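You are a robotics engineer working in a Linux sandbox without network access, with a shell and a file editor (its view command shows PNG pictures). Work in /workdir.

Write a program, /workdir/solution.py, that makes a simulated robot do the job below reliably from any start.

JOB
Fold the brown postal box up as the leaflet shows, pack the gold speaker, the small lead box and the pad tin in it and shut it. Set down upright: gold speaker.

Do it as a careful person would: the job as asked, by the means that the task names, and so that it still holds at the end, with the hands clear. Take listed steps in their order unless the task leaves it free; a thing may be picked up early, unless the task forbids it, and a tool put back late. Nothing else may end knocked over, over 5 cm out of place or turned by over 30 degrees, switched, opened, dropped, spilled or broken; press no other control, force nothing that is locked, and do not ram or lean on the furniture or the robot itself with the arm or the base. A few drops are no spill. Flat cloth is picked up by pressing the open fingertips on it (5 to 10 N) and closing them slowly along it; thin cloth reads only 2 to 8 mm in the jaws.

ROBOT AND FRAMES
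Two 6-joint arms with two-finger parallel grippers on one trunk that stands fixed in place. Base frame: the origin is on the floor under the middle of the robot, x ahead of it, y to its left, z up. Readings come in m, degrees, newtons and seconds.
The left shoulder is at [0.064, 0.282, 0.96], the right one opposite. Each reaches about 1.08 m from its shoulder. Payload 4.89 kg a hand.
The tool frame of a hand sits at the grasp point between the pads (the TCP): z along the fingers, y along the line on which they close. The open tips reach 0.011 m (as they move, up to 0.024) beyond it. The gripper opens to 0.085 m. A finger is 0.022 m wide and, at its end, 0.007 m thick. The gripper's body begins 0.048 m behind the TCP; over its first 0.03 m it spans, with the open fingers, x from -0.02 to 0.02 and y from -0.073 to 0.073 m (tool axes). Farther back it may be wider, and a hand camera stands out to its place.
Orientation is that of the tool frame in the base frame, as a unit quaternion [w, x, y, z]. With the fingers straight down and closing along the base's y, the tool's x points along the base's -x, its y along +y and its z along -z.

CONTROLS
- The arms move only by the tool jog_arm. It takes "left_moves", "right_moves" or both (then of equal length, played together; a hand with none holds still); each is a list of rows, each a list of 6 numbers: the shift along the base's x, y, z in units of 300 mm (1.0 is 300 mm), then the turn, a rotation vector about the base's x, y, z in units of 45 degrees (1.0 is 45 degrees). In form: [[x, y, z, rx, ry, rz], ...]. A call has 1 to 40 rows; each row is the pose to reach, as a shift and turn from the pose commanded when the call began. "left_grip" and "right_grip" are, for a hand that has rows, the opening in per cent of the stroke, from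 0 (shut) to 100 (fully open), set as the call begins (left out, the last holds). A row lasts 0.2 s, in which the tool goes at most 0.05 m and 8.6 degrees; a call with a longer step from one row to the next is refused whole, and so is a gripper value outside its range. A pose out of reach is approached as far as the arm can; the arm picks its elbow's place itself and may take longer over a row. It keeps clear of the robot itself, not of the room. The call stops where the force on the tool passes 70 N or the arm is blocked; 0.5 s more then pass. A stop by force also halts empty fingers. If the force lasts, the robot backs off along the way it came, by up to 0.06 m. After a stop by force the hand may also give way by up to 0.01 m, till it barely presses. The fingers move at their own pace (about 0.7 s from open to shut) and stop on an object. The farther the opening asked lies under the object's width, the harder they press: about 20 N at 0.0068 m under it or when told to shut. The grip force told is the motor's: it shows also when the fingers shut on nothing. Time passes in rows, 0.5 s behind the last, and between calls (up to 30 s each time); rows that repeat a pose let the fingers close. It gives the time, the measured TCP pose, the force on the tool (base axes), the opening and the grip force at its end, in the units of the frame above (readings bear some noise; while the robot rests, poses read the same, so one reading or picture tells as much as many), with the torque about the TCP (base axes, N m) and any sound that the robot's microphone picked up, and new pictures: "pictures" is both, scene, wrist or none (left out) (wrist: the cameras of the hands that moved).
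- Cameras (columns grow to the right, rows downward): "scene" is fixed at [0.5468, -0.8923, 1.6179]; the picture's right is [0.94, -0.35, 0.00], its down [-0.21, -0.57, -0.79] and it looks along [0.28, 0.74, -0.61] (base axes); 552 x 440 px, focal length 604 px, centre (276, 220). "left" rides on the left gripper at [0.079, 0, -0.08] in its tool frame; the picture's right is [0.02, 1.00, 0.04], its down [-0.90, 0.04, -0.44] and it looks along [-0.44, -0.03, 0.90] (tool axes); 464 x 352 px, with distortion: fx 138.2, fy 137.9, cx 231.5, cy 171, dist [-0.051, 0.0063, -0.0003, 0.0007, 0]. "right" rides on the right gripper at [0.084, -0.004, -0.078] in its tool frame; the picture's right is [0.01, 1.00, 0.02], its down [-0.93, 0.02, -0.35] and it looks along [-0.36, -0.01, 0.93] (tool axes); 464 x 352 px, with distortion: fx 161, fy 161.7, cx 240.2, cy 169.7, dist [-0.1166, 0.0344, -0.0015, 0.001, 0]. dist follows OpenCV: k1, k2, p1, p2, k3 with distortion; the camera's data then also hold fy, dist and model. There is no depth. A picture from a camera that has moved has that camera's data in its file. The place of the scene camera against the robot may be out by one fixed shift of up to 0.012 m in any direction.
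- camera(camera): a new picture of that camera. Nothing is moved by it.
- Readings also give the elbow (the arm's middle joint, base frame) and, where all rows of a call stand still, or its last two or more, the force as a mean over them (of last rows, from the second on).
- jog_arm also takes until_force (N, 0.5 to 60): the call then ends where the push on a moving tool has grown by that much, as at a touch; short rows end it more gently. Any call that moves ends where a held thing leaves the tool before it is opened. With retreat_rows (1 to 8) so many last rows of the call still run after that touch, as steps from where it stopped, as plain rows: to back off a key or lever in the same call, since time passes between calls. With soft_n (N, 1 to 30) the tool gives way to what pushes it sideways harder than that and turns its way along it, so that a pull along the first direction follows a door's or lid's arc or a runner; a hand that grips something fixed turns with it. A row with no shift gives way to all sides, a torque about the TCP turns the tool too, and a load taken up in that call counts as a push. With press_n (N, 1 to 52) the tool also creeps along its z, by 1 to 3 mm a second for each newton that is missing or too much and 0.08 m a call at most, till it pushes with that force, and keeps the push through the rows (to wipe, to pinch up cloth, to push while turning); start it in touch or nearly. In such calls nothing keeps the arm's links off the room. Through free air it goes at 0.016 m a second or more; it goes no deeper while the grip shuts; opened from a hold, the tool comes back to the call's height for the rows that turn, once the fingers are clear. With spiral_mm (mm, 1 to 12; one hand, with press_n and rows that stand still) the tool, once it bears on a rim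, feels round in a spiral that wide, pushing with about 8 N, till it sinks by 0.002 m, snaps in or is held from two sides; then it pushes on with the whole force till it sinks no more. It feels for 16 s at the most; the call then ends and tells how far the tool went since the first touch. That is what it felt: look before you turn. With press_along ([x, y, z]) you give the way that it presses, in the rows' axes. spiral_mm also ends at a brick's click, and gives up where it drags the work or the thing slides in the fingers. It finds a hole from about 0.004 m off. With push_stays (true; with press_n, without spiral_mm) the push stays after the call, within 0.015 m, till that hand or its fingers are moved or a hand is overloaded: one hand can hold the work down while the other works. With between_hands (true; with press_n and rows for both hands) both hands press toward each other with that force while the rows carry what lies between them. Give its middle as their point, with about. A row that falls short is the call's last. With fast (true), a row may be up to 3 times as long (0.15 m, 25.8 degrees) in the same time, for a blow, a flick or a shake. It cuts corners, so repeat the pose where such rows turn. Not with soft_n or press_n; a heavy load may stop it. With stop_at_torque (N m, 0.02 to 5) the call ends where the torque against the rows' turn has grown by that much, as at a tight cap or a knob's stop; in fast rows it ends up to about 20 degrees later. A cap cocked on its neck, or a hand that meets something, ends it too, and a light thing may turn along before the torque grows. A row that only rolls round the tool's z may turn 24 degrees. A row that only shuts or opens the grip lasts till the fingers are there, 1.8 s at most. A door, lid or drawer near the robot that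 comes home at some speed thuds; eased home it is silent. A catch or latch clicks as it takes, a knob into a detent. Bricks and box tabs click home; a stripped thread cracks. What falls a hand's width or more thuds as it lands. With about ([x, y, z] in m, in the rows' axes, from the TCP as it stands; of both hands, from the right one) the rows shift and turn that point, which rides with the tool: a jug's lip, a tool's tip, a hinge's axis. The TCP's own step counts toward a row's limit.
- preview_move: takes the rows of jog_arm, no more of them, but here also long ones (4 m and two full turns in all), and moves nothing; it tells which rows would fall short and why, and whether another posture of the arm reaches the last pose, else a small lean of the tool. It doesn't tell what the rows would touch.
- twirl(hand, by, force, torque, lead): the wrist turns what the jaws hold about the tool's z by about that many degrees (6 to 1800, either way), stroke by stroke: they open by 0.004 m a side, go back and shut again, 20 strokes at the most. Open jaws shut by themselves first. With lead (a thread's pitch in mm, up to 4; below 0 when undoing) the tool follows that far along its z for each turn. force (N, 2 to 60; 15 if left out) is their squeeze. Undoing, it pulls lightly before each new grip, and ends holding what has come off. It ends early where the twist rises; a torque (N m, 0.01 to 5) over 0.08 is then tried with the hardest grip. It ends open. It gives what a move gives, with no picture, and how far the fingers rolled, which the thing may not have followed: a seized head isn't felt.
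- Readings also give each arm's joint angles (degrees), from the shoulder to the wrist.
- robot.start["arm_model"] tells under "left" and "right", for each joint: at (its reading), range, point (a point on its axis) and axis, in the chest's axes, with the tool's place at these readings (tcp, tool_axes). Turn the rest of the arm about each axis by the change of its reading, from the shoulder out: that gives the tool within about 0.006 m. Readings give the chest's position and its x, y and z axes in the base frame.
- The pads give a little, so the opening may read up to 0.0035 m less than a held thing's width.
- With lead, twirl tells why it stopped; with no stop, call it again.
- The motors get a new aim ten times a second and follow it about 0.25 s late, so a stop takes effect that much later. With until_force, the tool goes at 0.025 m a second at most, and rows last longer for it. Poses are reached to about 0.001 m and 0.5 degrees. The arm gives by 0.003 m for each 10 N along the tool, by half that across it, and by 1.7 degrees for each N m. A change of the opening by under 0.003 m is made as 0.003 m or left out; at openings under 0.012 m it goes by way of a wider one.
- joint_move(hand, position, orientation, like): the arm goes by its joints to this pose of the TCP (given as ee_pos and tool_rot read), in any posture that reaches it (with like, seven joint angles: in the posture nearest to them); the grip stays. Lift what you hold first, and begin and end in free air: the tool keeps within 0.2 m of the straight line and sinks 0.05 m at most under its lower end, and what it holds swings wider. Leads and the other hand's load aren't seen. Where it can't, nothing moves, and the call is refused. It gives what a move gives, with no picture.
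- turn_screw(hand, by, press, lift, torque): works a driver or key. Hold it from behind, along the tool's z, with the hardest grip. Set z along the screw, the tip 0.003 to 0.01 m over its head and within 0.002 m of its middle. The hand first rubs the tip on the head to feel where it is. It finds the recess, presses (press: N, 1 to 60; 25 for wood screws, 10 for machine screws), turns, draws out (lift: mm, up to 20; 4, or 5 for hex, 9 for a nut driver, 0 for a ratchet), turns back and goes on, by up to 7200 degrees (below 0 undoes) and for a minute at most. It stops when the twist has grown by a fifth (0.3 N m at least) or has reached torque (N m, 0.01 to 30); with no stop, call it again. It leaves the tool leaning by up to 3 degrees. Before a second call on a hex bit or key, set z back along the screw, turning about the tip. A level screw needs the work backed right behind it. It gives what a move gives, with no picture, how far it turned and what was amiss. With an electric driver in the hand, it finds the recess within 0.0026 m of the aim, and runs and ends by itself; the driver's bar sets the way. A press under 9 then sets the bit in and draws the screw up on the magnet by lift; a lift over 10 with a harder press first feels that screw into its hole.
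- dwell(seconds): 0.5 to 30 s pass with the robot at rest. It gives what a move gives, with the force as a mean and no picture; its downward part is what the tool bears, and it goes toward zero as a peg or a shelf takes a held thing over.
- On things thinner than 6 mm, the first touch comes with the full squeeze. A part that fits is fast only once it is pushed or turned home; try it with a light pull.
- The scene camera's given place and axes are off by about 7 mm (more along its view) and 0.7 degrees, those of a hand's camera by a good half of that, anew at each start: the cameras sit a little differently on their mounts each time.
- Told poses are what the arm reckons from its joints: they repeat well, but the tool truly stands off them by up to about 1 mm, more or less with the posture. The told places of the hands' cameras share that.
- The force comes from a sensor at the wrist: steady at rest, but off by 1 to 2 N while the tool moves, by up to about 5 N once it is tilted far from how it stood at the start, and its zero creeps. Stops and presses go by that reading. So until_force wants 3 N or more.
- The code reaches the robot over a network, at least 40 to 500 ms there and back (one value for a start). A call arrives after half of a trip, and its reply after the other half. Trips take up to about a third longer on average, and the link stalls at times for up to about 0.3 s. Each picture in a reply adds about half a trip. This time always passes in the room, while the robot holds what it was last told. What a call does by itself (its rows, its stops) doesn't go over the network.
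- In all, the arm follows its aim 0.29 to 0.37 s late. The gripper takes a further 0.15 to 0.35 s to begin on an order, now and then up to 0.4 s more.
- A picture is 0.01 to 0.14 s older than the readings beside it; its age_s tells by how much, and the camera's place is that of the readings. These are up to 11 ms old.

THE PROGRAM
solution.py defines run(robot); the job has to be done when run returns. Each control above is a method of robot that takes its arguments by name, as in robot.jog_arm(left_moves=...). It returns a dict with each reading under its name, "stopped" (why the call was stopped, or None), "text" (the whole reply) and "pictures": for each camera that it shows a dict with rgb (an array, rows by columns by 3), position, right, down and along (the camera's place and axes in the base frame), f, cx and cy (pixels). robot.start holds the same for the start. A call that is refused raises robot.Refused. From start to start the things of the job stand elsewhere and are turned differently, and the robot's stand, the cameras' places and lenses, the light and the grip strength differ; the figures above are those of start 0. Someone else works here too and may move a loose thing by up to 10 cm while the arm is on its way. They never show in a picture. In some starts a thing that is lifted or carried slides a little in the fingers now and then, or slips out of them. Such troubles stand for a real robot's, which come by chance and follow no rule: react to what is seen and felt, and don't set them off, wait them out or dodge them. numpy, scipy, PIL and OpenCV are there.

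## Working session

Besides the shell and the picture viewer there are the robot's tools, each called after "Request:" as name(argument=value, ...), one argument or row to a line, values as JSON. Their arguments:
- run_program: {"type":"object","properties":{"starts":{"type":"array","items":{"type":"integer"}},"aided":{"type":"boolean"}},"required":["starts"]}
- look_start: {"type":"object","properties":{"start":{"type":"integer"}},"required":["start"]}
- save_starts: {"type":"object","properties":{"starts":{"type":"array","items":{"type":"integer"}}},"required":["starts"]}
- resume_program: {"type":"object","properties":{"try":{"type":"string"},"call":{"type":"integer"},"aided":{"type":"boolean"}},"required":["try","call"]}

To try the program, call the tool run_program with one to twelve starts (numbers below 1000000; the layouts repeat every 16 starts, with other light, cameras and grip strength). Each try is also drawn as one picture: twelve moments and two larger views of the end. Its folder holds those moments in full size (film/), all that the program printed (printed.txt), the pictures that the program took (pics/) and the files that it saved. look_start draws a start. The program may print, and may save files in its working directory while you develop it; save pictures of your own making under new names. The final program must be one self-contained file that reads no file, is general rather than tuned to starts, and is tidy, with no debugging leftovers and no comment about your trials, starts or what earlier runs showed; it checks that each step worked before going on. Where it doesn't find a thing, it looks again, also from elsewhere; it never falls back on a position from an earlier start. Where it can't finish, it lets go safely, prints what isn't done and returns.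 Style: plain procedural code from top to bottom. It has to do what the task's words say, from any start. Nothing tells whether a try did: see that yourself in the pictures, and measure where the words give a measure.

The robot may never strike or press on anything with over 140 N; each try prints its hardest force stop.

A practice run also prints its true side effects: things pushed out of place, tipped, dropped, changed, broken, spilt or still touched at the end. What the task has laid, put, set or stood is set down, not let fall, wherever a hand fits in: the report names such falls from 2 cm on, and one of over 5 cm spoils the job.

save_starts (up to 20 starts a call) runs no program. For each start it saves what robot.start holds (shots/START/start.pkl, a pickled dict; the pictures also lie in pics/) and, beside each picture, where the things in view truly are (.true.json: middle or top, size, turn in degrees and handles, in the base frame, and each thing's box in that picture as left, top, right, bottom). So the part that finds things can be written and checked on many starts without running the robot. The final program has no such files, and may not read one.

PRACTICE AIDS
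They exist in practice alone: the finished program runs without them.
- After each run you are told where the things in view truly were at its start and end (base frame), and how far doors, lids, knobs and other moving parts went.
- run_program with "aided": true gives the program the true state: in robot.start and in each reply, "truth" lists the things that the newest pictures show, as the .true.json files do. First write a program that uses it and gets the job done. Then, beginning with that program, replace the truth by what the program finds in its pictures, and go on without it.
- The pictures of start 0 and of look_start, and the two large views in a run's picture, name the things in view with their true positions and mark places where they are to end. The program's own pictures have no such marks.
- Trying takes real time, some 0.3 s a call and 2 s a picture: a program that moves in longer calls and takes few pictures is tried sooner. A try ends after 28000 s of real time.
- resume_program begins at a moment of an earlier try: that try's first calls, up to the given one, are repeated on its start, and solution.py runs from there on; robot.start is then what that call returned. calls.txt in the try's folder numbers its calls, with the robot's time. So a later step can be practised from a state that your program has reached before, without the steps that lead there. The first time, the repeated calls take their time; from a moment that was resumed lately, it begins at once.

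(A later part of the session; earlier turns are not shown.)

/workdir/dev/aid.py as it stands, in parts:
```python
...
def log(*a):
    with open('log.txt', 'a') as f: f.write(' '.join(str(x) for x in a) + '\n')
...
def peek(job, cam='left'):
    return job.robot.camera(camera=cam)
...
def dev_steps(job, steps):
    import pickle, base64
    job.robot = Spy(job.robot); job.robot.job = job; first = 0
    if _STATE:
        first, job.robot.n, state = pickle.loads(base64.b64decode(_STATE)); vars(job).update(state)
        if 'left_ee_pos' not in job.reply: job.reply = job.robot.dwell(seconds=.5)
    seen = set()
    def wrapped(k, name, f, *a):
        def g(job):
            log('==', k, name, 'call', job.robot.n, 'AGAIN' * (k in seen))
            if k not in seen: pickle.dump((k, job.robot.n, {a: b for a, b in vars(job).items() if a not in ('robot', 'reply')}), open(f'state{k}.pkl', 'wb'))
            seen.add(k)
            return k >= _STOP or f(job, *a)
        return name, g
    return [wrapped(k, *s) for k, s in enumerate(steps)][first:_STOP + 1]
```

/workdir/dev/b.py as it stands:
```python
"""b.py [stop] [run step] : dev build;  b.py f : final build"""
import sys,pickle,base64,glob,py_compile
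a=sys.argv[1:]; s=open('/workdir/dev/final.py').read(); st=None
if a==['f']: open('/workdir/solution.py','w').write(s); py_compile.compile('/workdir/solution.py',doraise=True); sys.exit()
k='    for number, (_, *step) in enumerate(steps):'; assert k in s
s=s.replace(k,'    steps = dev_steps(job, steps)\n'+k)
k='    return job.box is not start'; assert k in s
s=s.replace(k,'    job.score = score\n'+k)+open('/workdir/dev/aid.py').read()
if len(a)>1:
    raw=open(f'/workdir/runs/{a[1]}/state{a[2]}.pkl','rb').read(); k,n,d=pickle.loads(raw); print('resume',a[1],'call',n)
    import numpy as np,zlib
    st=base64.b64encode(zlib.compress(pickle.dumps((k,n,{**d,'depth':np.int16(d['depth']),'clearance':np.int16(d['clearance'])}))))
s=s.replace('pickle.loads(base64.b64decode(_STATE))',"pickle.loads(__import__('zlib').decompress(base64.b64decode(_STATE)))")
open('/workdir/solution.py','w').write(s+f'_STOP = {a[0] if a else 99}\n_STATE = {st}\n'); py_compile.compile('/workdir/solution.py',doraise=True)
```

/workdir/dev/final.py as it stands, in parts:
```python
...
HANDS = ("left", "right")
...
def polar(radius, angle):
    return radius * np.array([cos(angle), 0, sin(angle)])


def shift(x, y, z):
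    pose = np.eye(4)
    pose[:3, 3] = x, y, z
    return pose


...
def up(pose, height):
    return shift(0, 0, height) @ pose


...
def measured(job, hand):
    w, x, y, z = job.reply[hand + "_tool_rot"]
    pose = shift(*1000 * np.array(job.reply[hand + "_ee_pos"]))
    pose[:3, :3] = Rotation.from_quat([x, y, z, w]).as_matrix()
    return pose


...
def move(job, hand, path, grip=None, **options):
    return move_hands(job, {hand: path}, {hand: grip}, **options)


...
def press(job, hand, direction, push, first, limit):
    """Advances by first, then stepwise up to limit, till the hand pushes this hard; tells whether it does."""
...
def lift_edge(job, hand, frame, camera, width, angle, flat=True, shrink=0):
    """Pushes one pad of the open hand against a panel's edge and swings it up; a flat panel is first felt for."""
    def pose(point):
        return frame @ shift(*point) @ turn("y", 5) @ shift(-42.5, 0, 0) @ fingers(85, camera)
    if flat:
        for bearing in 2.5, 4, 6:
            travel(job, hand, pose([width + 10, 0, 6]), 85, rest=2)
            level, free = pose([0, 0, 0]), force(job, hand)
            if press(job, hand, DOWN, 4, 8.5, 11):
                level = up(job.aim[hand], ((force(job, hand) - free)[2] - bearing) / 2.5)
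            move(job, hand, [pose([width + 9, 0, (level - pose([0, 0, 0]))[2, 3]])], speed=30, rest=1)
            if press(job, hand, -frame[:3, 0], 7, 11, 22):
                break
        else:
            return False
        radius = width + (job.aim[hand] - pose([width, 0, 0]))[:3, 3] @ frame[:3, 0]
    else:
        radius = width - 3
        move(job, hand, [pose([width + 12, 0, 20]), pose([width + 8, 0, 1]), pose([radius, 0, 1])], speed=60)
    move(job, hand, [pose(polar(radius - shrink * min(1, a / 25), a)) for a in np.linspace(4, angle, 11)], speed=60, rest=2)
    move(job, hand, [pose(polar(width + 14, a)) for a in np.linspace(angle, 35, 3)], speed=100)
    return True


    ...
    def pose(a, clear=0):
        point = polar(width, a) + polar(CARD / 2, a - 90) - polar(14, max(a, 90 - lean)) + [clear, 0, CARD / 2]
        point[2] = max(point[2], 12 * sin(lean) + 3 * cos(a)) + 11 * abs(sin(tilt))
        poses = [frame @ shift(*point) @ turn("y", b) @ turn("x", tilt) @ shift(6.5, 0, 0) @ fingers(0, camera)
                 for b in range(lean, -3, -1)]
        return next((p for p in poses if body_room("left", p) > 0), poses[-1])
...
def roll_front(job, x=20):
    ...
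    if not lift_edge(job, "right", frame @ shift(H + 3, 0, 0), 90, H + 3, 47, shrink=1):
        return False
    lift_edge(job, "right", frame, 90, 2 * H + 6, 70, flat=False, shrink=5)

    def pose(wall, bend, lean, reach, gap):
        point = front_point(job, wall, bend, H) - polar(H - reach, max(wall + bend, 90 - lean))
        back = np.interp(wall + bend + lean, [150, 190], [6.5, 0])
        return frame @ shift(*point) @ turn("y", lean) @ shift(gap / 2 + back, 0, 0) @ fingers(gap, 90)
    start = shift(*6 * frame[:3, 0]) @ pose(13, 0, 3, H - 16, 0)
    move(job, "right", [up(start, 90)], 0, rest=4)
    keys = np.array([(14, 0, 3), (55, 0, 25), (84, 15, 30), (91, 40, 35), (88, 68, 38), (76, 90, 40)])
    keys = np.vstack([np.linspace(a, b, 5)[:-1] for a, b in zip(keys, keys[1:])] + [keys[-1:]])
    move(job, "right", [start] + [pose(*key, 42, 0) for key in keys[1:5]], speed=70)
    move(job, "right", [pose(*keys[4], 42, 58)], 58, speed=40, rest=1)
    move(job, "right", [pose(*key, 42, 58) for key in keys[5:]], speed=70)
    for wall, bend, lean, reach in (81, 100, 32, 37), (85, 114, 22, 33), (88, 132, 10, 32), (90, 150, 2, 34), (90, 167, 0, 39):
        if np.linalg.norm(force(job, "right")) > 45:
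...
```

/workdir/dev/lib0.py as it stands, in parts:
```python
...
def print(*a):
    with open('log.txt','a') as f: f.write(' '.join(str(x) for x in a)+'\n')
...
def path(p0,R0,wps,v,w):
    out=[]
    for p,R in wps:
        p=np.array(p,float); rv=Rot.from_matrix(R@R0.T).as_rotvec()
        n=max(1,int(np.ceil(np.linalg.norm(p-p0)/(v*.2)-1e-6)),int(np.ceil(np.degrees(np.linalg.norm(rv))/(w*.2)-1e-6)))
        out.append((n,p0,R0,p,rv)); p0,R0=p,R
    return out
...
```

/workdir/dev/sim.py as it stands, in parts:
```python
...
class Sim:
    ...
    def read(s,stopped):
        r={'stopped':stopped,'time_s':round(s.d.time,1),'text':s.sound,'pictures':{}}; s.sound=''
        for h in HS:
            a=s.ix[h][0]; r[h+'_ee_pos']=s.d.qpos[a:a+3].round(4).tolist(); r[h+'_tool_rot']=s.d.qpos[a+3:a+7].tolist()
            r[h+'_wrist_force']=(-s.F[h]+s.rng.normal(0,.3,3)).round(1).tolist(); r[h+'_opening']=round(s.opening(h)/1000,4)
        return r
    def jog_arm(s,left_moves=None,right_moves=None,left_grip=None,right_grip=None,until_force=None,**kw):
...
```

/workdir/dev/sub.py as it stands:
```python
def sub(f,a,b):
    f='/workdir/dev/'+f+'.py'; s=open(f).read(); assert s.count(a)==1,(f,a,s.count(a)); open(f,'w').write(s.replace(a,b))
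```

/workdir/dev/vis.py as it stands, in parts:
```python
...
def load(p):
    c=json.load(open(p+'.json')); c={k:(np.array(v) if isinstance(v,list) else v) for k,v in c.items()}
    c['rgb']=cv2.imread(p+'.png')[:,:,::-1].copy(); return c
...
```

```bash
cd /workdir && for d in runs/051_*; do echo $d; awk '/^== 4/{f=1} /^== 5/{f=0} f' $d/log.txt | grep -E "lift_edge|press" | head -9 | cut -c1-120; done | head -120
```

```text
runs/051_start81
114 press 287.9 L [-6,2,27] e[0,0,10] r [5,-1,26]
120 press 301.8 l [0,2,26] R [-2,-1,6] e[0,0,3]
121 lift_edge 303.1 l [0,1,26] R [0,-1,4]
122 press 304.9 l [0,1,26] R [-1,-2,4]
123 press 306.4 l [-1,2,26] R [-1,-8,4] e[0,-2,1]
124 lift_edge 310.0 l [0,8,26] R [1,-8,3] e[1,-3,1]
125 lift_edge 311.6 l [-1,8,27] R
126 lift_edge 313.8 l [-1,7,26] R
127 lift_edge 319.3 l [-1,6,27] R
runs/051_start82
122 press 297.8 L [-5,-2,32] e[0,0,10] r [4,0,25]
128 press 312.7 l [-1,-1,33] R [-2,-1,5] e[1,1,3]
129 lift_edge 314.1 l [-2,-1,33] R [0,-2,3]
130 press 315.9 l [-1,-1,33] R [1,-3,3]
131 press 317.5 l [-1,0,33] R [-1,-9,3] e[1,-3,1]
132 lift_edge 321.1 l [-1,4,33] R [1,-10,4] e[2,-3,2]
133 lift_edge 322.8 l [-1,3,33] R
134 lift_edge 325.0 l [-2,3,33] R
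135 lift_edge 330.5 l [-1,2,33] R [-1,-1,-2]
runs/051_start84
113 press 264.4 L [-8,-4,32] e[1,0,10] r [5,-1,28]
119 press 278.2 l [-4,-2,32] R [0,0,4] e[0,0,2]
120 press 279.6 l [-3,-1,31] R [-3,-1,7] e[0,0,3]
121 lift_edge 280.9 l [-4,-1,32] R [-1,-2,6] e[0,-1,2]
122 press 282.5 l [-4,-1,32] R [1,-4,5] e[0,-1,2]
123 press 283.9 l [-3,0,31] R [0,-10,6] e[0,-3,2]
124 lift_edge 287.4 l [-3,3,31] R [2,-9,6] e[1,-3,1]
125 lift_edge 288.8 l [-3,1,31] R
126 lift_edge 290.8 l [-2,1,31] R
runs/051_start86
123 press 272.9 L [-2,-3,31] e[0,0,10] r [4,0,25]
129 press 286.0 l [2,-1,30] R [-2,0,3] e[0,0,2]
130 lift_edge 287.0 l [2,-1,30] R [0,-2,4] e[0,-1,2]
131 press 288.5 l [3,-1,31] R [0,-3,4]
132 press 289.8 l [2,0,30] R [-1,-8,3] e[0,-2,1]
133 lift_edge 293.1 l [3,4,29] R [-1,-10,4] e[1,-3,2]
134 lift_edge 294.4 l [3,4,30] R
135 lift_edge 296.3 l [3,3,30] R
136 lift_edge 301.5 l [3,3,30] R [1,-1,-2]
runs/051_start87
133 press 318.0 L [-7,-3,27] e[0,1,10] r [3,2,28]
139 press 331.5 l [-2,-2,26] R [0,0,3] e[0,1,3]
140 lift_edge 332.8 l [-2,-2,26] R [-1,-2,4] e[0,0,2]
141 press 334.5 l [-2,-2,26] R [1,-3,4] e[0,-1,2]
142 press 336.0 l [-2,-1,26] R [-1,-8,5] e[0,-3,2]
143 lift_edge 339.5 l [-2,0,26] R [1,-8,4] e[0,-3,2]
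144 lift_edge 341.0 l [-2,0,27] R
145 lift_edge 343.1 l [-2,-1,27] R
146 lift_edge 348.6 l [-2,-1,27] R
runs/051_start88
116 press 282.5 L [-9,-1,29] e[-1,0,10] r [5,0,23]
122 press 296.8 l [-2,-4,27] R [-4,-2,10] e[0,0,3]
123 lift_edge 298.2 l [-2,-4,28] R [-1,-2,5]
124 press 299.9 l [-2,-4,27] R [-1,-4,5]
125 press 301.4 l [-2,-3,27] R [-2,-8,6] e[1,-3,0]
126 lift_edge 305.0 l [-1,2,27] R [0,-11,6] e[1,-4,1]
127 lift_edge 306.5 l [-2,2,28] R
128 lift_edge 308.6 l [-2,1,27] R [-1,-2,4]
129 lift_edge 314.2 l [-1,1,27] R [-1,-2,-1]
runs/051_start90
124 press 299.8 L [-9,-1,32] e[-1,0,10] r [4,2,30]
130 press 313.7 l [1,0,31] R [0,-1,8] e[0,0,3]
131 lift_edge 315.0 l [1,0,31] R [-1,-2,6]
132 press 316.7 l [1,0,31] R [0,-2,4]
133 press 318.2 l [0,1,31] R [0,-8,4] e[0,-3,1]
134 lift_edge 321.8 l [0,3,31] R [1,-11,6] e[1,-4,1]
135 lift_edge 323.5 l [0,3,31] R
136 lift_edge 325.6 l [0,2,31] R [0,-2,2]
137 lift_edge 331.1 l [0,3,31] R [-1,-2,1]
runs/051_start91
127 press 287.8 L [-2,-1,30] e[0,0,10] r [3,-1,30]
133 press 300.2 l [2,2,29] R [-3,-1,8] e[0,0,2]
134 lift_edge 301.3 l [2,2,29] R [-2,-2,5]
135 press 302.8 l [2,2,29] R [0,-3,5]
136 press 304.1 l [2,2,29] R [-2,-8,6] e[0,-2,1]
137 lift_edge 307.4 l [2,5,29] R [1,-10,5] e[1,-4,0]
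138 lift_edge 308.6 l [2,4,30] R
139 lift_edge 310.6 l [2,4,29] R [0,0,2]
140 lift_edge 315.9 l [2,4,29] R
runs/051_start93
114 press 257.1 L [-10,2,29] e[-1,1,10] r [3,-1,30]
120 press 269.8 l [2,0,27] R [-3,-3,10] e[0,0,3]
121 lift_edge 270.9 l [1,0,27] R [-2,-2,5]
122 press 272.5 l [1,0,27] R [0,-3,4]
123 press 273.9 l [1,1,27] R [0,-9,4] e[0,-2,0]
124 lift_edge 277.2 l [-1,6,28] R [1,-10,5] e[1,-3,1]
125 lift_edge 278.7 l [-1,6,28] R
126 lift_edge 280.6 l [-1,4,28] R [0,-2,2]
127 lift_edge 286.0 l [-1,4,28] R [-1,-3,1]
runs/051_start94
115 press 281.2 L [-6,0,30] e[0,0,10] r [3,0,30]
121 press 295.8 l [1,1,29] R [-4,-2,10] e[0,0,2]
122 lift_edge 297.1 l [0,1,29] R [-1,-2,4]
123 press 298.9 l [0,2,29] R [-2,-5,5]
124 press 300.4 l [0,2,29] R [-2,-9,5] e[1,-3,0]
125 lift_edge 304.0 l [0,3,29] R [-1,-12,7] e[1,-3,1]
126 lift_edge 305.5 l [-1,4,30] R
127 lift_edge 307.6 l [0,2,29] R [0,-2,2]
128 lift_edge 313.1 l [-1,3,29] R [-1,-2,-1] e[1,0,-2]
runs/051_start95
111 press 278.6 L [-4,-4,37] e[0,1,10] r [5,4,27]
117 press 293.0 l [-1,2,36] R [0,-1,6] e[0,-1,3]
118 lift_edge 294.4 l [-1,2,36] R [-1,-2,5] e[1,0,2]
119 press 296.1 l [-1,2,36] R [1,-3,4] e[1,-1,2]
120 press 297.7 l [-1,2,35] R [0,-11,5] e[1,-3,2]
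121 lift_edge 301.3 l [-1,3,35] R [0,-10,6] e[1,-3,3]
122 lift_edge 302.8 l [2,2,36] R
123 lift_edge 305.0 l [2,2,36] R [0,0,2]
124 lift_edge 310.5 l [2,2,35] R
```

```bash
cd /workdir && cat > solution.py <<'E'
import numpy as np
def show(r):
    print(np.round(1000*np.array(r['right_ee_pos']),1), r['right_wrist_force'], r['left_wrist_force'], r['right_opening'])
def truth(r):
    for t in r.get('truth',[]):
        if any(k in t['name'] for k in ('front wall','wall top','inner wall')) or t['name']=='brown postal box': print('   ',t['name'],t.get('centre'),t.get('size'),t.get('yaw'),t.get('now'))
def run(robot):
    show(robot.start); print(robot.start['right_tool_rot'])
    truth(robot.camera(camera='right'))
    for k in [6,2]+[1]*10:
        r=robot.jog_arm(right_moves=[[0,k/300,0,0,0,0]]*3); show(r)
    truth(robot.camera(camera='right'))
    truth(robot.camera(camera='left'))
E
```

```text
(no output)
```

Request:
resume_program(
  try="054_start107",
  call=133,
  aided=true,
)

```text
start 107: the program ran to its end; ended at 319 s after 15 calls; force stops 0; side effects: post box is still touched; post box inner is still touched; picture: runs/056_start107/film.png
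truly, at the start (base frame, m): brown postal box middle [0.488, 0.158, 0.738], turned -129.0 degrees; gold speaker middle [0.538, -0.166, 0.764], turned -14.0 degrees; brown postal box inside top [0.489, 0.157, 0.739], turned -129.0 degrees; small lead box middle [0.479, -0.152, 0.755], turned 77.0 degrees; pad tin middle [0.415, -0.103, 0.752], turned 130.0 degrees; brown postal box left side middle [0.571, 0.262, 0.738], turned to 0.0 degrees (shut 90.0, open 0.0); spray bottle middle [0.61, -0.425, 0.871], turned -81.0 degrees; brown postal box left back ear middle [0.644, 0.204, 0.738], turned to 0.0 degrees (shut 90.0, open 0.0); brown postal box left front ear middle [0.496, 0.322, 0.738], turned to -0.0 degrees (shut 90.0, open 0.0); order tray middle [0.476, -0.136, 0.742], turned -123.0 degrees; brown postal box left lid wing middle [0.712, 0.134, 0.738], turned to 0.0 degrees (shut 90.0, open 0.0); brown postal box back wall middle [0.563, 0.098, 0.738], turned to -0.0 degrees (shut 90.0, open 0.0); brown postal box right lid wing middle [0.562, -0.055, 0.738], turned to 0.0 degrees (shut 90.0, open 0.0); brown postal box front wall middle [0.412, 0.218, 0.738], turned to -0.0 degrees (shut 90.0, open 0.0); brown postal box wall top middle [0.387, 0.239, 0.738], turned to 0.0 degrees (shut 90.0, open 0.0); brown postal box lid middle [0.635, 0.041, 0.738], turned to -0.0 degrees (shut 90.0, open 0.0)
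truly, at the end (base frame, m): brown postal box middle [0.564, 0.181, 0.738], turned -2.0 degrees; gold speaker middle [0.538, -0.166, 0.764], turned -14.0 degrees; small lead box middle [0.479, -0.152, 0.755], turned 77.0 degrees; pad tin middle [0.415, -0.103, 0.752], turned 130.0 degrees; brown postal box inner wall middle [0.559, 0.02, 0.738], turned to 0.1 degrees (shut 90.0, open 0.0); brown postal box wall top middle [0.56, 0.052, 0.738], turned to -0.2 degrees (shut 90.0, open 0.0); brown postal box back wall middle [0.568, 0.278, 0.738], turned to 0.0 degrees (shut 90.0, open 0.0); brown postal box front wall middle [0.561, 0.085, 0.738], turned to 0.0 degrees (shut 90.0, open 0.0); brown postal box left back ear middle [0.49, 0.252, 0.768], turned to 82.3 degrees (shut 90.0, open 0.0); brown postal box right back ear middle [0.643, 0.246, 0.768], turned to 82.6 degrees (shut 90.0, open 0.0); brown postal box right front ear middle [0.637, 0.11, 0.768], turned to 80.5 degrees (shut 90.0, open 0.0); brown postal box left side middle [0.459, 0.185, 0.767], turned to 87.3 degrees (shut 90.0, open 0.0); brown postal box left front ear middle [0.488, 0.115, 0.768], turned to 81.1 degrees (shut 90.0, open 0.0); brown postal box right side middle [0.67, 0.178, 0.767], turned to 86.9 degrees (shut 90.0, open 0.0); brown postal box lid middle [0.571, 0.369, 0.738], turned to 0.0 degrees (shut 90.0, open 0.0); brown postal box left lid wing middle [0.45, 0.376, 0.738], turned to 0.0 degrees (shut 90.0, open 0.0)
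truly, parts that move: brown postal box left side turns from 90 (shut) to 0 (open) degrees: 0 at the start, 0 to 158.6 on the way, 87.3 at the end; brown postal box left back ear turns from 90 (shut) to 0 (open) degrees: 0 at the start, -69.9 to 152.6 on the way, 82.3 at the end; brown postal box left front ear turns from 90 (shut) to 0 (open) degrees: -0 at the start, -69.9 to 151.8 on the way, 81.1 at the end; brown postal box left lid wing turns from 90 (shut) to 0 (open) degrees: 0 at the start, 0 to 0 on the way, 0 at the end; brown postal box back wall turns from 90 (shut) to 0 (open) degrees: -0 at the start, -0.8 to 0.1 on the way, 0 at the end; brown postal box right lid wing turns from 90 (shut) to 0 (open) degrees: 0 at the start, 0 to 0 on the way, 0 at the end; brown postal box front wall turns from 90 (shut) to 0 (open) degrees: -0 at the start, -0.3 to 0.4 on the way, 0 at the end; brown postal box wall top turns from 90 (shut) to 0 (open) degrees: 0 at the start, -0.2 to 0 on the way, -0.2 at the end
[579.7  19.9 750.6] [0.3, -2.0, 5.7] [-0.1, -1.3, 25.4] 0.0851
[-0.042, 0.999, -0.017, 0.001]
    brown postal box [0.564, 0.179, 0.738] [0.208, 0.134, 0.003] -2.0 None
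    brown postal box inner wall [0.559, 0.017, 0.738] None None 0.2
    brown postal box wall top [0.56, 0.05, 0.738] None None -0.2
    brown postal box front wall [0.561, 0.082, 0.738] None None 0.0
[579.6  26.1 750.6] [-0.1, -2.9, 4.8] [-0.1, -0.9, 25.7] 0.0851
[579.7  27.5 750.7] [-0.2, -3.1, 4.8] [-0.3, -1.3, 25.6] 0.0851
[579.9  28.6 750.6] [0.2, -3.0, 5.0] [-0.1, -0.8, 25.8] 0.0851
[579.5  29.8 750.6] [0.1, -2.7, 5.0] [-0.4, -1.2, 25.8] 0.0851
[579.5  29.9 750.6] [0.2, -3.5, 5.2] [-0.4, -1.0, 25.5] 0.0851
[579.7  30.8 750.7] [-0.7, -3.6, 5.5] [-0.1, -0.8, 25.3] 0.0856
[579.7  31.3 750.6] [1.1, -6.2, 5.4] [-0.4, -0.8, 26.0] 0.0856
[580.   31.8 750.5] [-0.4, -9.0, 5.6] [-0.6, 0.2, 25.6] 0.0856
[580.1  32.1 750.5] [-0.6, -9.9, 5.8] [-0.9, 1.1, 25.4] 0.0856
[580.   33.1 750.2] [0.2, -12.2, 5.7] [-0.8, 3.3, 25.5] 0.0856
[580.2  33.6 750.2] [0.1, -13.3, 5.8] [-1.2, 4.9, 25.7] 0.0856
[580.1  34.3 750.4] [0.3, -14.2, 5.7] [-2.7, 6.3, 25.8] 0.0856
    brown postal box [0.564, 0.181, 0.738] [0.208, 0.134, 0.003] -2.0 None
    brown postal box inner wall [0.559, 0.02, 0.738] None None 0.1
    brown postal box wall top [0.56, 0.052, 0.738] None None -0.2
    brown postal box front wall [0.561, 0.085, 0.738] None None 0.0
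    brown postal box [0.564, 0.181, 0.738] [0.208, 0.134, 0.003] -2.0 None
    brown postal box inner wall [0.559, 0.02, 0.738] None None 0.1
    brown postal box wall top [0.56, 0.052, 0.738] None None -0.2
    brown postal box front wall [0.561, 0.085, 0.738] None None 0.0
```

```bash
cd /workdir && cat > solution.py <<'E'
import numpy as np
def show(r):
    print(np.round(1000*np.array(r['right_ee_pos']),1), r['right_wrist_force'], r['left_wrist_force'], r['right_opening'])
def truth(r):
    print('    ',[(t['name'][17:],t.get('centre')[1:],t.get('now')) for t in r.get('truth',[]) if any(k in t['name'] for k in ('front wall','wall top','inner wall')) or t['name']=='brown postal box'])
def run(robot):
    show(robot.start); print(robot.start['text'])
    truth(robot.camera(camera='right'))
    truth(robot.camera(camera='left'))
E
```

```text
(no output)
```

Request:
resume_program(
  try="054_start107",
  call=137,
  aided=true,
)

```text
start 107: the program ran to its end; ended at 310 s after 2 calls; force stops 0; side effects: post box is still touched; post box inner is still touched; picture: runs/057_start107/film.png
truly, at the start (base frame, m): brown postal box middle [0.488, 0.158, 0.738], turned -129.0 degrees; gold speaker middle [0.538, -0.166, 0.764], turned -14.0 degrees; brown postal box inside top [0.489, 0.157, 0.739], turned -129.0 degrees; small lead box middle [0.479, -0.152, 0.755], turned 77.0 degrees; pad tin middle [0.415, -0.103, 0.752], turned 130.0 degrees; brown postal box left side middle [0.571, 0.262, 0.738], turned to 0.0 degrees (shut 90.0, open 0.0); spray bottle middle [0.61, -0.425, 0.871], turned -81.0 degrees; brown postal box left back ear middle [0.644, 0.204, 0.738], turned to 0.0 degrees (shut 90.0, open 0.0);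 brown postal box left front ear middle [0.496, 0.322, 0.738], turned to -0.0 degrees (shut 90.0, open 0.0); order tray middle [0.476, -0.136, 0.742], turned -123.0 degrees; brown postal box left lid wing middle [0.712, 0.134, 0.738], turned to 0.0 degrees (shut 90.0, open 0.0); brown postal box back wall middle [0.563, 0.098, 0.738], turned to -0.0 degrees (shut 90.0, open 0.0); brown postal box right lid wing middle [0.562, -0.055, 0.738], turned to 0.0 degrees (shut 90.0, open 0.0); brown postal box front wall middle [0.412, 0.218, 0.738], turned to -0.0 degrees (shut 90.0, open 0.0); brown postal box wall top middle [0.387, 0.239, 0.738], turned to 0.0 degrees (shut 90.0, open 0.0); brown postal box lid middle [0.635, 0.041, 0.738], turned to -0.0 degrees (shut 90.0, open 0.0)
truly, at the end (base frame, m): brown postal box middle [0.565, 0.182, 0.738], turned -2.0 degrees; gold speaker middle [0.538, -0.166, 0.764], turned -14.0 degrees; brown postal box inside top [0.565, 0.184, 0.739], turned -2.0 degrees; small lead box middle [0.479, -0.152, 0.755], turned 77.0 degrees; pad tin middle [0.415, -0.103, 0.752], turned 130.0 degrees; brown postal box back wall middle [0.568, 0.278, 0.738], turned to 0.0 degrees (shut 90.0, open 0.0); brown postal box inner wall middle [0.559, 0.028, 0.759], turned to 23.5 degrees (shut 90.0, open 0.0); brown postal box wall top middle [0.56, 0.053, 0.739], turned to 18.8 degrees (shut 90.0, open 0.0); brown postal box front wall middle [0.561, 0.085, 0.738], turned to -0.0 degrees (shut 90.0, open 0.0); brown postal box left back ear middle [0.49, 0.252, 0.768], turned to 82.3 degrees (shut 90.0, open 0.0); brown postal box right back ear middle [0.643, 0.247, 0.768], turned to 82.6 degrees (shut 90.0, open 0.0); brown postal box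 right front ear middle [0.637, 0.11, 0.768], turned to 80.5 degrees (shut 90.0, open 0.0); brown postal box left front ear middle [0.488, 0.116, 0.768], turned to 81.1 degrees (shut 90.0, open 0.0); brown postal box left side middle [0.459, 0.185, 0.767], turned to 87.3 degrees (shut 90.0, open 0.0); brown postal box right side middle [0.67, 0.178, 0.767], turned to 86.9 degrees (shut 90.0, open 0.0); brown postal box lid middle [0.571, 0.37, 0.738], turned to -0.0 degrees (shut 90.0, open 0.0)
truly, parts that move: brown postal box left side turns from 90 (shut) to 0 (open) degrees: 0 at the start, 0 to 87.3 on the way, 87.3 at the end; brown postal box left back ear turns from 90 (shut) to 0 (open) degrees: 0 at the start, 0 to 82.3 on the way, 82.3 at the end; brown postal box left front ear turns from 90 (shut) to 0 (open) degrees: -0 at the start, -0 to 81.1 on the way, 81.1 at the end; brown postal box left lid wing turns from 90 (shut) to 0 (open) degrees: 0 at the start, 0 to 0 on the way, 0 at the end; brown postal box back wall turns from 90 (shut) to 0 (open) degrees: -0 at the start, -0 to -0 on the way, 0 at the end; brown postal box right lid wing turns from 90 (shut) to 0 (open) degrees: 0 at the start, 0 to 0 on the way, 0 at the end; brown postal box front wall turns from 90 (shut) to 0 (open) degrees: -0 at the start, -0 to -0 on the way, -0 at the end; brown postal box wall top turns from 90 (shut) to 0 (open) degrees: 0 at the start, -0.2 to 18.8 on the way, 18.8 at the end
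[581.2  49.8 790.3] [-0.7, -11.7, 5.6] [-2.4, 7.1, 25.1] 0.0856
time_s: 309.9
left_ee_pos: [0.5624, 0.2434, 0.7599]
left_tool_rot: [-0.003, 0.011, 0.945, -0.326]
left_wrist_force: [-2.4, 7.1, 25.1]
left_mean force: [-2.48, 6.97, 25.2]
left_ft_torque: [0.03, 0.02, 0.12]
left_opening: 0.0
left_grip_force: 18.6
left_joint angles: [-12.3, 31.6, 0.0, 123.1, 144.3, 53.1, -17.0]
left_elbow: [0.2789, 0.4609, 1.3219]
right_ee_pos: [0.5812, 0.0498, 0.7903]
right_tool_rot: [-0.037, 0.999, -0.017, 0.0]
right_wrist_force: [-0.7, -11.7, 5.6]
right_mean force: [-0.62, -11.83, 5.49]
right_ft_torque: [-0.34, 0.05, -0.05]
right_opening: 0.0856
right_grip_force: 0.9
right_joint angles: [29.7, 40.9, 0.0, 89.5, 132.5, 86.3, -148.2]
right_elbow: [0.2981, -0.2759, 1.281]
right joints allow a turn about the tool's z of: [320.0, -20.0]
chest position: [-0.0006, -0.0004, 0.9599]
chest axes: [[1.0, 0.0, 0.0006], [0.0, 1.0, 0.0003], [-0.0006, -0.0003, 1.0]]
     [('', [0.182, 0.738], None), ('inner wall', [0.028, 0.759], 23.5), ('wall top', [0.053, 0.739], 18.8), ('front wall', [0.085, 0.738], -0.0)]
     [('', [0.182, 0.738], None), ('inner wall', [0.028, 0.759], 23.5), ('wall top', [0.053, 0.739], 18.8), ('front wall', [0.085, 0.738], -0.0)]
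```

Request:
resume_program(
  try="054_start107",
  call=140,
  aided=true,
)

```text
start 107: the program ran to its end; ended at 319 s after 2 calls; force stops 0; side effects: post box is still touched; picture: runs/058_start107/film.png
truly, at the start (base frame, m): brown postal box middle [0.488, 0.158, 0.738], turned -129.0 degrees; gold speaker middle [0.538, -0.166, 0.764], turned -14.0 degrees; brown postal box inside top [0.489, 0.157, 0.739], turned -129.0 degrees; small lead box middle [0.479, -0.152, 0.755], turned 77.0 degrees; pad tin middle [0.415, -0.103, 0.752], turned 130.0 degrees; brown postal box left side middle [0.571, 0.262, 0.738], turned to 0.0 degrees (shut 90.0, open 0.0); spray bottle middle [0.61, -0.425, 0.871], turned -81.0 degrees; brown postal box left back ear middle [0.644, 0.204, 0.738], turned to 0.0 degrees (shut 90.0, open 0.0); brown postal box left front ear middle [0.496, 0.322, 0.738], turned to -0.0 degrees (shut 90.0, open 0.0); order tray middle [0.476, -0.136, 0.742], turned -123.0 degrees; brown postal box left lid wing middle [0.712, 0.134, 0.738], turned to 0.0 degrees (shut 90.0, open 0.0); brown postal box back wall middle [0.563, 0.098, 0.738], turned to -0.0 degrees (shut 90.0, open 0.0); brown postal box right lid wing middle [0.562, -0.055, 0.738], turned to 0.0 degrees (shut 90.0, open 0.0); brown postal box front wall middle [0.412, 0.218, 0.738], turned to -0.0 degrees (shut 90.0, open 0.0); brown postal box wall top middle [0.387, 0.239, 0.738], turned to 0.0 degrees (shut 90.0, open 0.0); brown postal box lid middle [0.635, 0.041, 0.738], turned to -0.0 degrees (shut 90.0, open 0.0)
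truly, at the end (base frame, m): brown postal box middle [0.565, 0.181, 0.738], turned -2.0 degrees; gold speaker middle [0.538, -0.166, 0.764], turned -14.0 degrees; brown postal box inside top [0.565, 0.183, 0.739], turned -2.0 degrees; small lead box middle [0.479, -0.152, 0.755], turned 77.0 degrees; pad tin middle [0.415, -0.103, 0.752], turned 130.0 degrees; brown postal box back wall middle [0.568, 0.277, 0.738], turned to 0.0 degrees (shut 90.0, open 0.0); brown postal box left back ear middle [0.491, 0.251, 0.768], turned to 82.3 degrees (shut 90.0, open 0.0); brown postal box right back ear middle [0.644, 0.246, 0.768], turned to 82.6 degrees (shut 90.0, open 0.0); brown postal box right front ear middle [0.637, 0.109, 0.768], turned to 80.5 degrees (shut 90.0, open 0.0); brown postal box left side middle [0.459, 0.185, 0.767], turned to 87.3 degrees (shut 90.0, open 0.0); brown postal box front wall middle [0.561, 0.084, 0.738], turned to 0.0 degrees (shut 90.0, open 0.0); brown postal box right side middle [0.67, 0.177, 0.767], turned to 86.9 degrees (shut 90.0, open 0.0); brown postal box lid middle [0.571, 0.369, 0.738], turned to -0.0 degrees (shut 90.0, open 0.0); brown postal box left front ear middle [0.488, 0.115, 0.768], turned to 81.1 degrees (shut 90.0, open 0.0); brown postal box wall top middle [0.56, 0.052, 0.738], turned to 4.1 degrees (shut 90.0, open 0.0); brown postal box inner wall middle [0.559, 0.02, 0.743], turned to 6.5 degrees (shut 90.0, open 0.0)
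truly, parts that move: brown postal box left side turns from 90 (shut) to 0 (open) degrees: 0 at the start, 0 to 87.3 on the way, 87.3 at the end; brown postal box left back ear turns from 90 (shut) to 0 (open) degrees: 0 at the start, 0 to 82.3 on the way, 82.3 at the end; brown postal box left front ear turns from 90 (shut) to 0 (open) degrees: -0 at the start, -0 to 81.1 on the way, 81.1 at the end; brown postal box left lid wing turns from 90 (shut) to 0 (open) degrees: 0 at the start, 0 to 0 on the way, 0 at the end; brown postal box back wall turns from 90 (shut) to 0 (open) degrees: -0 at the start, -0 to -0 on the way, 0 at the end; brown postal box right lid wing turns from 90 (shut) to 0 (open) degrees: 0 at the start, 0 to 0 on the way, 0 at the end; brown postal box front wall turns from 90 (shut) to 0 (open) degrees: -0 at the start, -0 to -0 on the way, 0 at the end; brown postal box wall top turns from 90 (shut) to 0 (open) degrees: 0 at the start, -0.2 to 18.8 on the way, 4.1 at the end
[582.1 112.7 856.8] [-0.2, -0.7, 0.2] [-1.7, 4.1, 25.7] 0.0851
time_s: 318.7
left_ee_pos: [0.5626, 0.2427, 0.7599]
left_tool_rot: [-0.003, 0.012, 0.945, -0.328]
left_wrist_force: [-1.7, 4.1, 25.7]
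left_mean force: [-1.9, 4.3, 25.71]
left_ft_torque: [0.0, 0.02, 0.05]
left_opening: 0.0
left_grip_force: 18.6
left_joint angles: [-12.2, 31.6, 0.0, 123.0, 144.3, 53.0, -17.1]
left_elbow: [0.2789, 0.4599, 1.3219]
right_ee_pos: [0.5821, 0.1127, 0.8568]
right_tool_rot: [-0.044, 0.999, -0.017, 0.0]
right_wrist_force: [-0.2, -0.7, 0.2]
right_mean force: [-0.22, -0.3, 0.5]
right_ft_torque: [0.09, -0.05, -0.03]
right_opening: 0.0851
right_grip_force: 0.0
right_joint angles: [33.8, 40.5, 0.0, 78.6, 122.0, 85.8, -144.2]
right_elbow: [0.2851, -0.2609, 1.283]
right joints allow a turn about the tool's z of: [320.0, -30.0]
chest position: [-0.0005, -0.0002, 0.9599]
chest axes: [[1.0, 0.0, 0.0005], [0.0, 1.0, 0.0001], [-0.0005, -0.0001, 1.0]]
     [('', [0.181, 0.738], None), ('front wall', [0.084, 0.738], 0.0), ('wall top', [0.052, 0.738], 4.1), ('inner wall', [0.02, 0.743], 6.5)]
     [('', [0.181, 0.738], None), ('front wall', [0.084, 0.738], 0.0), ('wall top', [0.052, 0.738], 4.1), ('inner wall', [0.02, 0.743], 6.5)]
```

```bash
cd /workdir
python3 - <<'E'
import sys; sys.path.insert(0,'dev')
from sub import sub
sub('final','''        radius = width + (job.aim[hand] - pose([width, 0, 0]))[:3, 3] @ frame[:3, 0]
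    else:
        radius = width - 3
        move(job, hand, [pose([width + 12, 0, 20]), pose([width + 8, 0, 1]), pose([radius, 0, 1])], speed=60)
''','''    else:
        move(job, hand, [pose([width + 12, 0, 20]), pose([width + 8, 0, 2])], speed=60, rest=1)
        press(job, hand, -frame[:3, 0], 3.5, 11, 18)
    radius = width + (job.aim[hand] - pose([width, 0, 0]))[:3, 3] @ frame[:3, 0]
''')
sub('final','"""Pushes one pad of the open hand against a panel\'s edge and swings it up; a flat panel is first felt for."""','"""Feels for a panel\'s edge with one pad of the open hand, along the table if the panel lies flat, and swings it up."""')
E
cat > dev/x1.py <<'E'
import subprocess,sys
subprocess.run('python3 dev/b.py 5 055_start107 4',shell=True)
s=open('solution.py').read()
s=s.replace("    seen = set()\n","    job.aim = {h: measured(job, h) for h in HANDS}\n    seen = set()\n")
s=s.replace("press(job, hand, -frame[:3, 0], 3.5, 11, 18)",f"press(job, hand, -frame[:3, 0], {sys.argv[1]})")
s=s.replace("    move(job, hand, [pose(polar(width + 14, a))","    log('# radius', radius - width); peek(job); peek(job, 'right')\n    move(job, hand, [pose(polar(width + 14, a))")
s=s.replace("    start = shift(*6 * frame[:3, 0]) @ pose(13","    peek(job); peek(job, 'right')\n    start = shift(*6 * frame[:3, 0]) @ pose(13")
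open('solution.py','w').write(s)
E
python3 dev/x1.py "3.5, 11, 18"
```

```text
resume 055_start107 call 119
```

Request:
resume_program(
  try="054_start107",
  call=129,
  aided=true,
)

```text
start 107: the program ran to its end; ended at 373 s after 44 calls; force stops 0; side effects: the hand isn't clear of post box; picture: runs/059_start107/film.png
truly, at the start (base frame, m): brown postal box middle [0.488, 0.158, 0.738], turned -129.0 degrees; gold speaker middle [0.538, -0.166, 0.764], turned -14.0 degrees; brown postal box inside top [0.489, 0.157, 0.739], turned -129.0 degrees; small lead box middle [0.479, -0.152, 0.755], turned 77.0 degrees; pad tin middle [0.415, -0.103, 0.752], turned 130.0 degrees; brown postal box left side middle [0.571, 0.262, 0.738], turned to 0.0 degrees (shut 90.0, open 0.0); spray bottle middle [0.61, -0.425, 0.871], turned -81.0 degrees; brown postal box left back ear middle [0.644, 0.204, 0.738], turned to 0.0 degrees (shut 90.0, open 0.0); brown postal box left front ear middle [0.496, 0.322, 0.738], turned to -0.0 degrees (shut 90.0, open 0.0); order tray middle [0.476, -0.136, 0.742], turned -123.0 degrees; brown postal box left lid wing middle [0.712, 0.134, 0.738], turned to 0.0 degrees (shut 90.0, open 0.0); brown postal box back wall middle [0.563, 0.098, 0.738], turned to -0.0 degrees (shut 90.0, open 0.0); brown postal box right lid wing middle [0.562, -0.055, 0.738], turned to 0.0 degrees (shut 90.0, open 0.0); brown postal box front wall middle [0.412, 0.218, 0.738], turned to -0.0 degrees (shut 90.0, open 0.0); brown postal box wall top middle [0.387, 0.239, 0.738], turned to 0.0 degrees (shut 90.0, open 0.0); brown postal box lid middle [0.635, 0.041, 0.738], turned to -0.0 degrees (shut 90.0, open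 0.0)
truly, at the end (base frame, m): brown postal box middle [0.566, 0.177, 0.738], turned -2.0 degrees; gold speaker middle [0.538, -0.166, 0.764], turned -14.0 degrees; brown postal box inside top [0.566, 0.179, 0.739], turned -2.0 degrees; small lead box middle [0.479, -0.152, 0.755], turned 77.0 degrees; pad tin middle [0.415, -0.103, 0.752], turned 130.0 degrees; brown postal box inner wall middle [0.564, 0.117, 0.767], turned to 84.4 degrees (shut 90.0, open 0.0); brown postal box front wall middle [0.563, 0.11, 0.767], turned to 89.5 degrees (shut 90.0, open 0.0); brown postal box wall top middle [0.564, 0.113, 0.796], turned to 94.9 degrees (shut 90.0, open 0.0); brown postal box right front ear middle [0.636, 0.111, 0.767], turned to 89.6 degrees (shut 90.0, open 0.0); brown postal box left front ear middle [0.491, 0.116, 0.767], turned to 89.6 degrees (shut 90.0, open 0.0); brown postal box left side middle [0.461, 0.181, 0.767], turned to 89.8 degrees (shut 90.0, open 0.0); brown postal box right side middle [0.67, 0.174, 0.767], turned to 89.8 degrees (shut 90.0, open 0.0); brown postal box left back ear middle [0.493, 0.248, 0.767], turned to 82.3 degrees (shut 90.0, open 0.0); brown postal box right back ear middle [0.643, 0.242, 0.767], turned to 82.6 degrees (shut 90.0, open 0.0); brown postal box back wall middle [0.569, 0.274, 0.738], turned to -0.1 degrees (shut 90.0, open 0.0); brown postal box lid middle [0.572, 0.365, 0.738], turned to 0.1 degrees (shut 90.0, open 0.0)
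truly, parts that move: brown postal box left side turns from 90 (shut) to 0 (open) degrees: 0 at the start, 0 to 158.6 on the way, 89.8 at the end; brown postal box left back ear turns from 90 (shut) to 0 (open) degrees: 0 at the start, -69.9 to 152.6 on the way, 82.3 at the end; brown postal box left front ear turns from 90 (shut) to 0 (open) degrees: -0 at the start, -69.9 to 151.8 on the way, 89.6 at the end; brown postal box left lid wing turns from 90 (shut) to 0 (open) degrees: 0 at the start, 0 to 0 on the way, 0 at the end; brown postal box back wall turns from 90 (shut) to 0 (open) degrees: -0 at the start, -0.8 to 0.1 on the way, -0.1 at the end; brown postal box right lid wing turns from 90 (shut) to 0 (open) degrees: 0 at the start, 0 to 0 on the way, 0 at the end; brown postal box front wall turns from 90 (shut) to 0 (open) degrees: -0 at the start, -0.3 to 91.1 on the way, 89.5 at the end; brown postal box wall top turns from 90 (shut) to 0 (open) degrees: 0 at the start, -0.2 to 97.4 on the way, 94.9 at the end
```

```bash
cd /workdir && python3 dev/l.py 059 4 5 | cut -c1-900
```

```text
##### 059_start107
== 4 roll and lock the front wall call 119 > [-6,-1,-1,0.7] nbe82 rbe83 ns87 rs87 nfe81 rfe80 #F 170 [-1,-1,-1,-0.0] 79,81,88,82,83,88 #S 0.66 #d6
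123 press 302.8 R [-1,-1,6] e[0,0,3]
124 lift_edge 303.9 R [-1,-2,5] e[1,-1,2]
125 press 305.4 R [0,-3,5] e[1,-1,2]; R [-1,-8,5] e[1,-3,1]; R [-1,-9,6] e[1,-3,2]
128 lift_edge 311.4 R [1,-10,4] e[1,-4,2] #radius -6.243684873911917 > [-1,-3,-1,-0.0] i18 t25; R; R
133 press 316.6 R; R; R [-1,-3,1]; R [0,-7,2] e[0,-2,0]
137 lift_edge 325.9 R [1,-2,1] #radius -7.824546376833325 > i12 t19 f55 rfe83 ns83 nfe83 rs83; R > i4 t8 f22 rfe81 nfe81
143 roll_front 330.7 R o0.0; R; R o57.9; R [0,1,8] e[0,1,4]; R [-1,0,7] e[0,0,3] o48.8g3; R [1,0,6] e[0,0,3] o40.8g2; R [-1,-1,8] e[0,1,4] o33.3; R [0,2,7] e[1,2,3] o27.2; R [0,4,8] e[0,2,4] o20.3g4; R [1,10,13] e[1,5,7] o20.0g20; R [-1,1,3] e[0,5,8] o35.2g1; R [-1,1,2]; R [0,4,0] o9.1g22
158 seat_tabs 364.2 R o9.1g23
159 press 365.9 L [-3,1,20] e[0,1,8]
160 press 367.5 L [-5,5,50] e[0,1,20] heard: click, click
161 seat_tabs 369.4 R o14.4; L [-5,4,58] e[0,1,23]; L
== 5 raise the back wall call 163
```

```bash
cd /workdir && ls shots; python3 - <<'E'
import json,glob
for s in range(16):
    for f in glob.glob(f'shots/{s}/pics/*.true.json'):
        d=json.load(open(f)); d=d if isinstance(d,list) else d.get('things',d)
        t=[x for x in d if 'leaflet' in x['name']]
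        if t: print(s,{k:v for k,v in t[0].items() if k in('centre','size','yaw')}); break
E
python3 dev/l.py 051_start87 0 1 | cut -c1-700; cat dev/maps.py
```

```text
0
1
10
11
12
13
14
15
16
17
18
19
2
20
21
22
23
24
25
26
27
28
29
3
30
31
4
5
6
7
8
9
3 {'centre': [0.922, 0.173, 0.87], 'size': [0.42, 0.193, 0.265], 'yaw': -101.0}
11 {'centre': [0.917, 0.176, 0.869], 'size': [0.42, 0.193, 0.265], 'yaw': -93.0}
12 {'centre': [0.898, 0.344, 0.863], 'size': [0.42, 0.193, 0.265], 'yaw': -101.0}
14 {'centre': [0.865, 0.26, 0.874], 'size': [0.42, 0.193, 0.265], 'yaw': -86.0}

##### 051_start87
== 0 find the flat box call 0
1 find_blank 3.8 L [-1,-2,0] o85.2 R o85.2; L R #S 0.74 #F 992 []
6 calibrate 15.7 L o85.2 R o85.2; L R; L; L; L #F 350 [] #S 0.99 #d2; L o0.0
19 press 36.0 L; L [-1,0,7] e[0,1,2]
21 calibrate 39.4 L #F 2176 [] 187.0 141.0 62.3
== 1 lay it ready call 21
22 drag 43.9 L R #F 335 [] #S 0.50 #d0; L [-9,-1,38] e[0,0,14] R [1,1,2] e[-1,0,2]; L [4,20,35] e[4,6,11] R [-2,-1,3]; L [-5,21,38] e[1,6,11] R [-1,0,2]; L [5,-4,10] e[3,-1,4] R
29 stand_back 62.0 L R; L o85.2 R o85.2 #F 50 [] #S 0.89 #F 614 [] #d151
33 drag 69.8 L R #F 336 [] #S 0.71 #d0; L [-1,-1,3] R [0,1,2] e[0,0,2]; L [2,-1,3] R; L R
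39 stand_back 84.8 L R; L o85.2 R o85.2 #F 541 [] #S 0.91 #d7
43 drag 91.5 L R #F 356 [] #S 0.71 #d1; L [-1,-2,4] R [0,0,3] e[0,1,2]; L [-3,1,6] R [0,1,3]; L R
49 stand_back 107.0 L R; L o85.2 R o85.2 #F 631 [] #S 0.97 #d7
import sys; exec(open('/workdir/dev/v.py').read())
ims=[]
for d in sys.argv[1:]:
    k,n,s=pickle.load(open(f'/workdir/runs/{d}/state1.pkl','rb')); job=SimpleNamespace(**s)
    im=np.dstack([np.uint8(np.clip(job.clearance*3+60,0,255))]*3); im[job.depth<0]=(120,60,0); im[job.clearance==0]=0
    z=3; im=cv2.resize(im,None,fx=z,fy=z,interpolation=cv2.INTER_NEAREST)
    def draw(col):
        for p in faces(job)[::2]: cv2.polylines(im,[np.int32(z*((p-table_cells(0)[0,0])[:,1::-1]/CELL+.5))],True,col,1)
    draw((0,0,255)); pivot=job.box@shift(0,55,0); path=plan_drag(job,pivot); b0=job.box
    for p in path: cv2.circle(im,tuple(np.int32(z*((p[:3,3]-table_cells(0)[0,0])[1::-1]/CELL+.5))),1,(255,0,0),-1)
    job.box=(path[-1] if path else pivot)@shift(0,-55,0); draw((0,160,0)); print(d,b0[:2,3].round(),job.box[:2,3].round(),'edge',round(-read_map(job.depth,np.zeros((1,3)))[0]))
    im=np.ascontiguousarray(im[30*z:230*z,30*z:260*z][::-1,::-1]); cv2.putText(im,d,(5,20),0,.7,(0,0,255)); ims.append(cv2.resize(im,None,fx=.7,fy=.7,interpolation=cv2.INTER_AREA))
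grid(ims,3)
```

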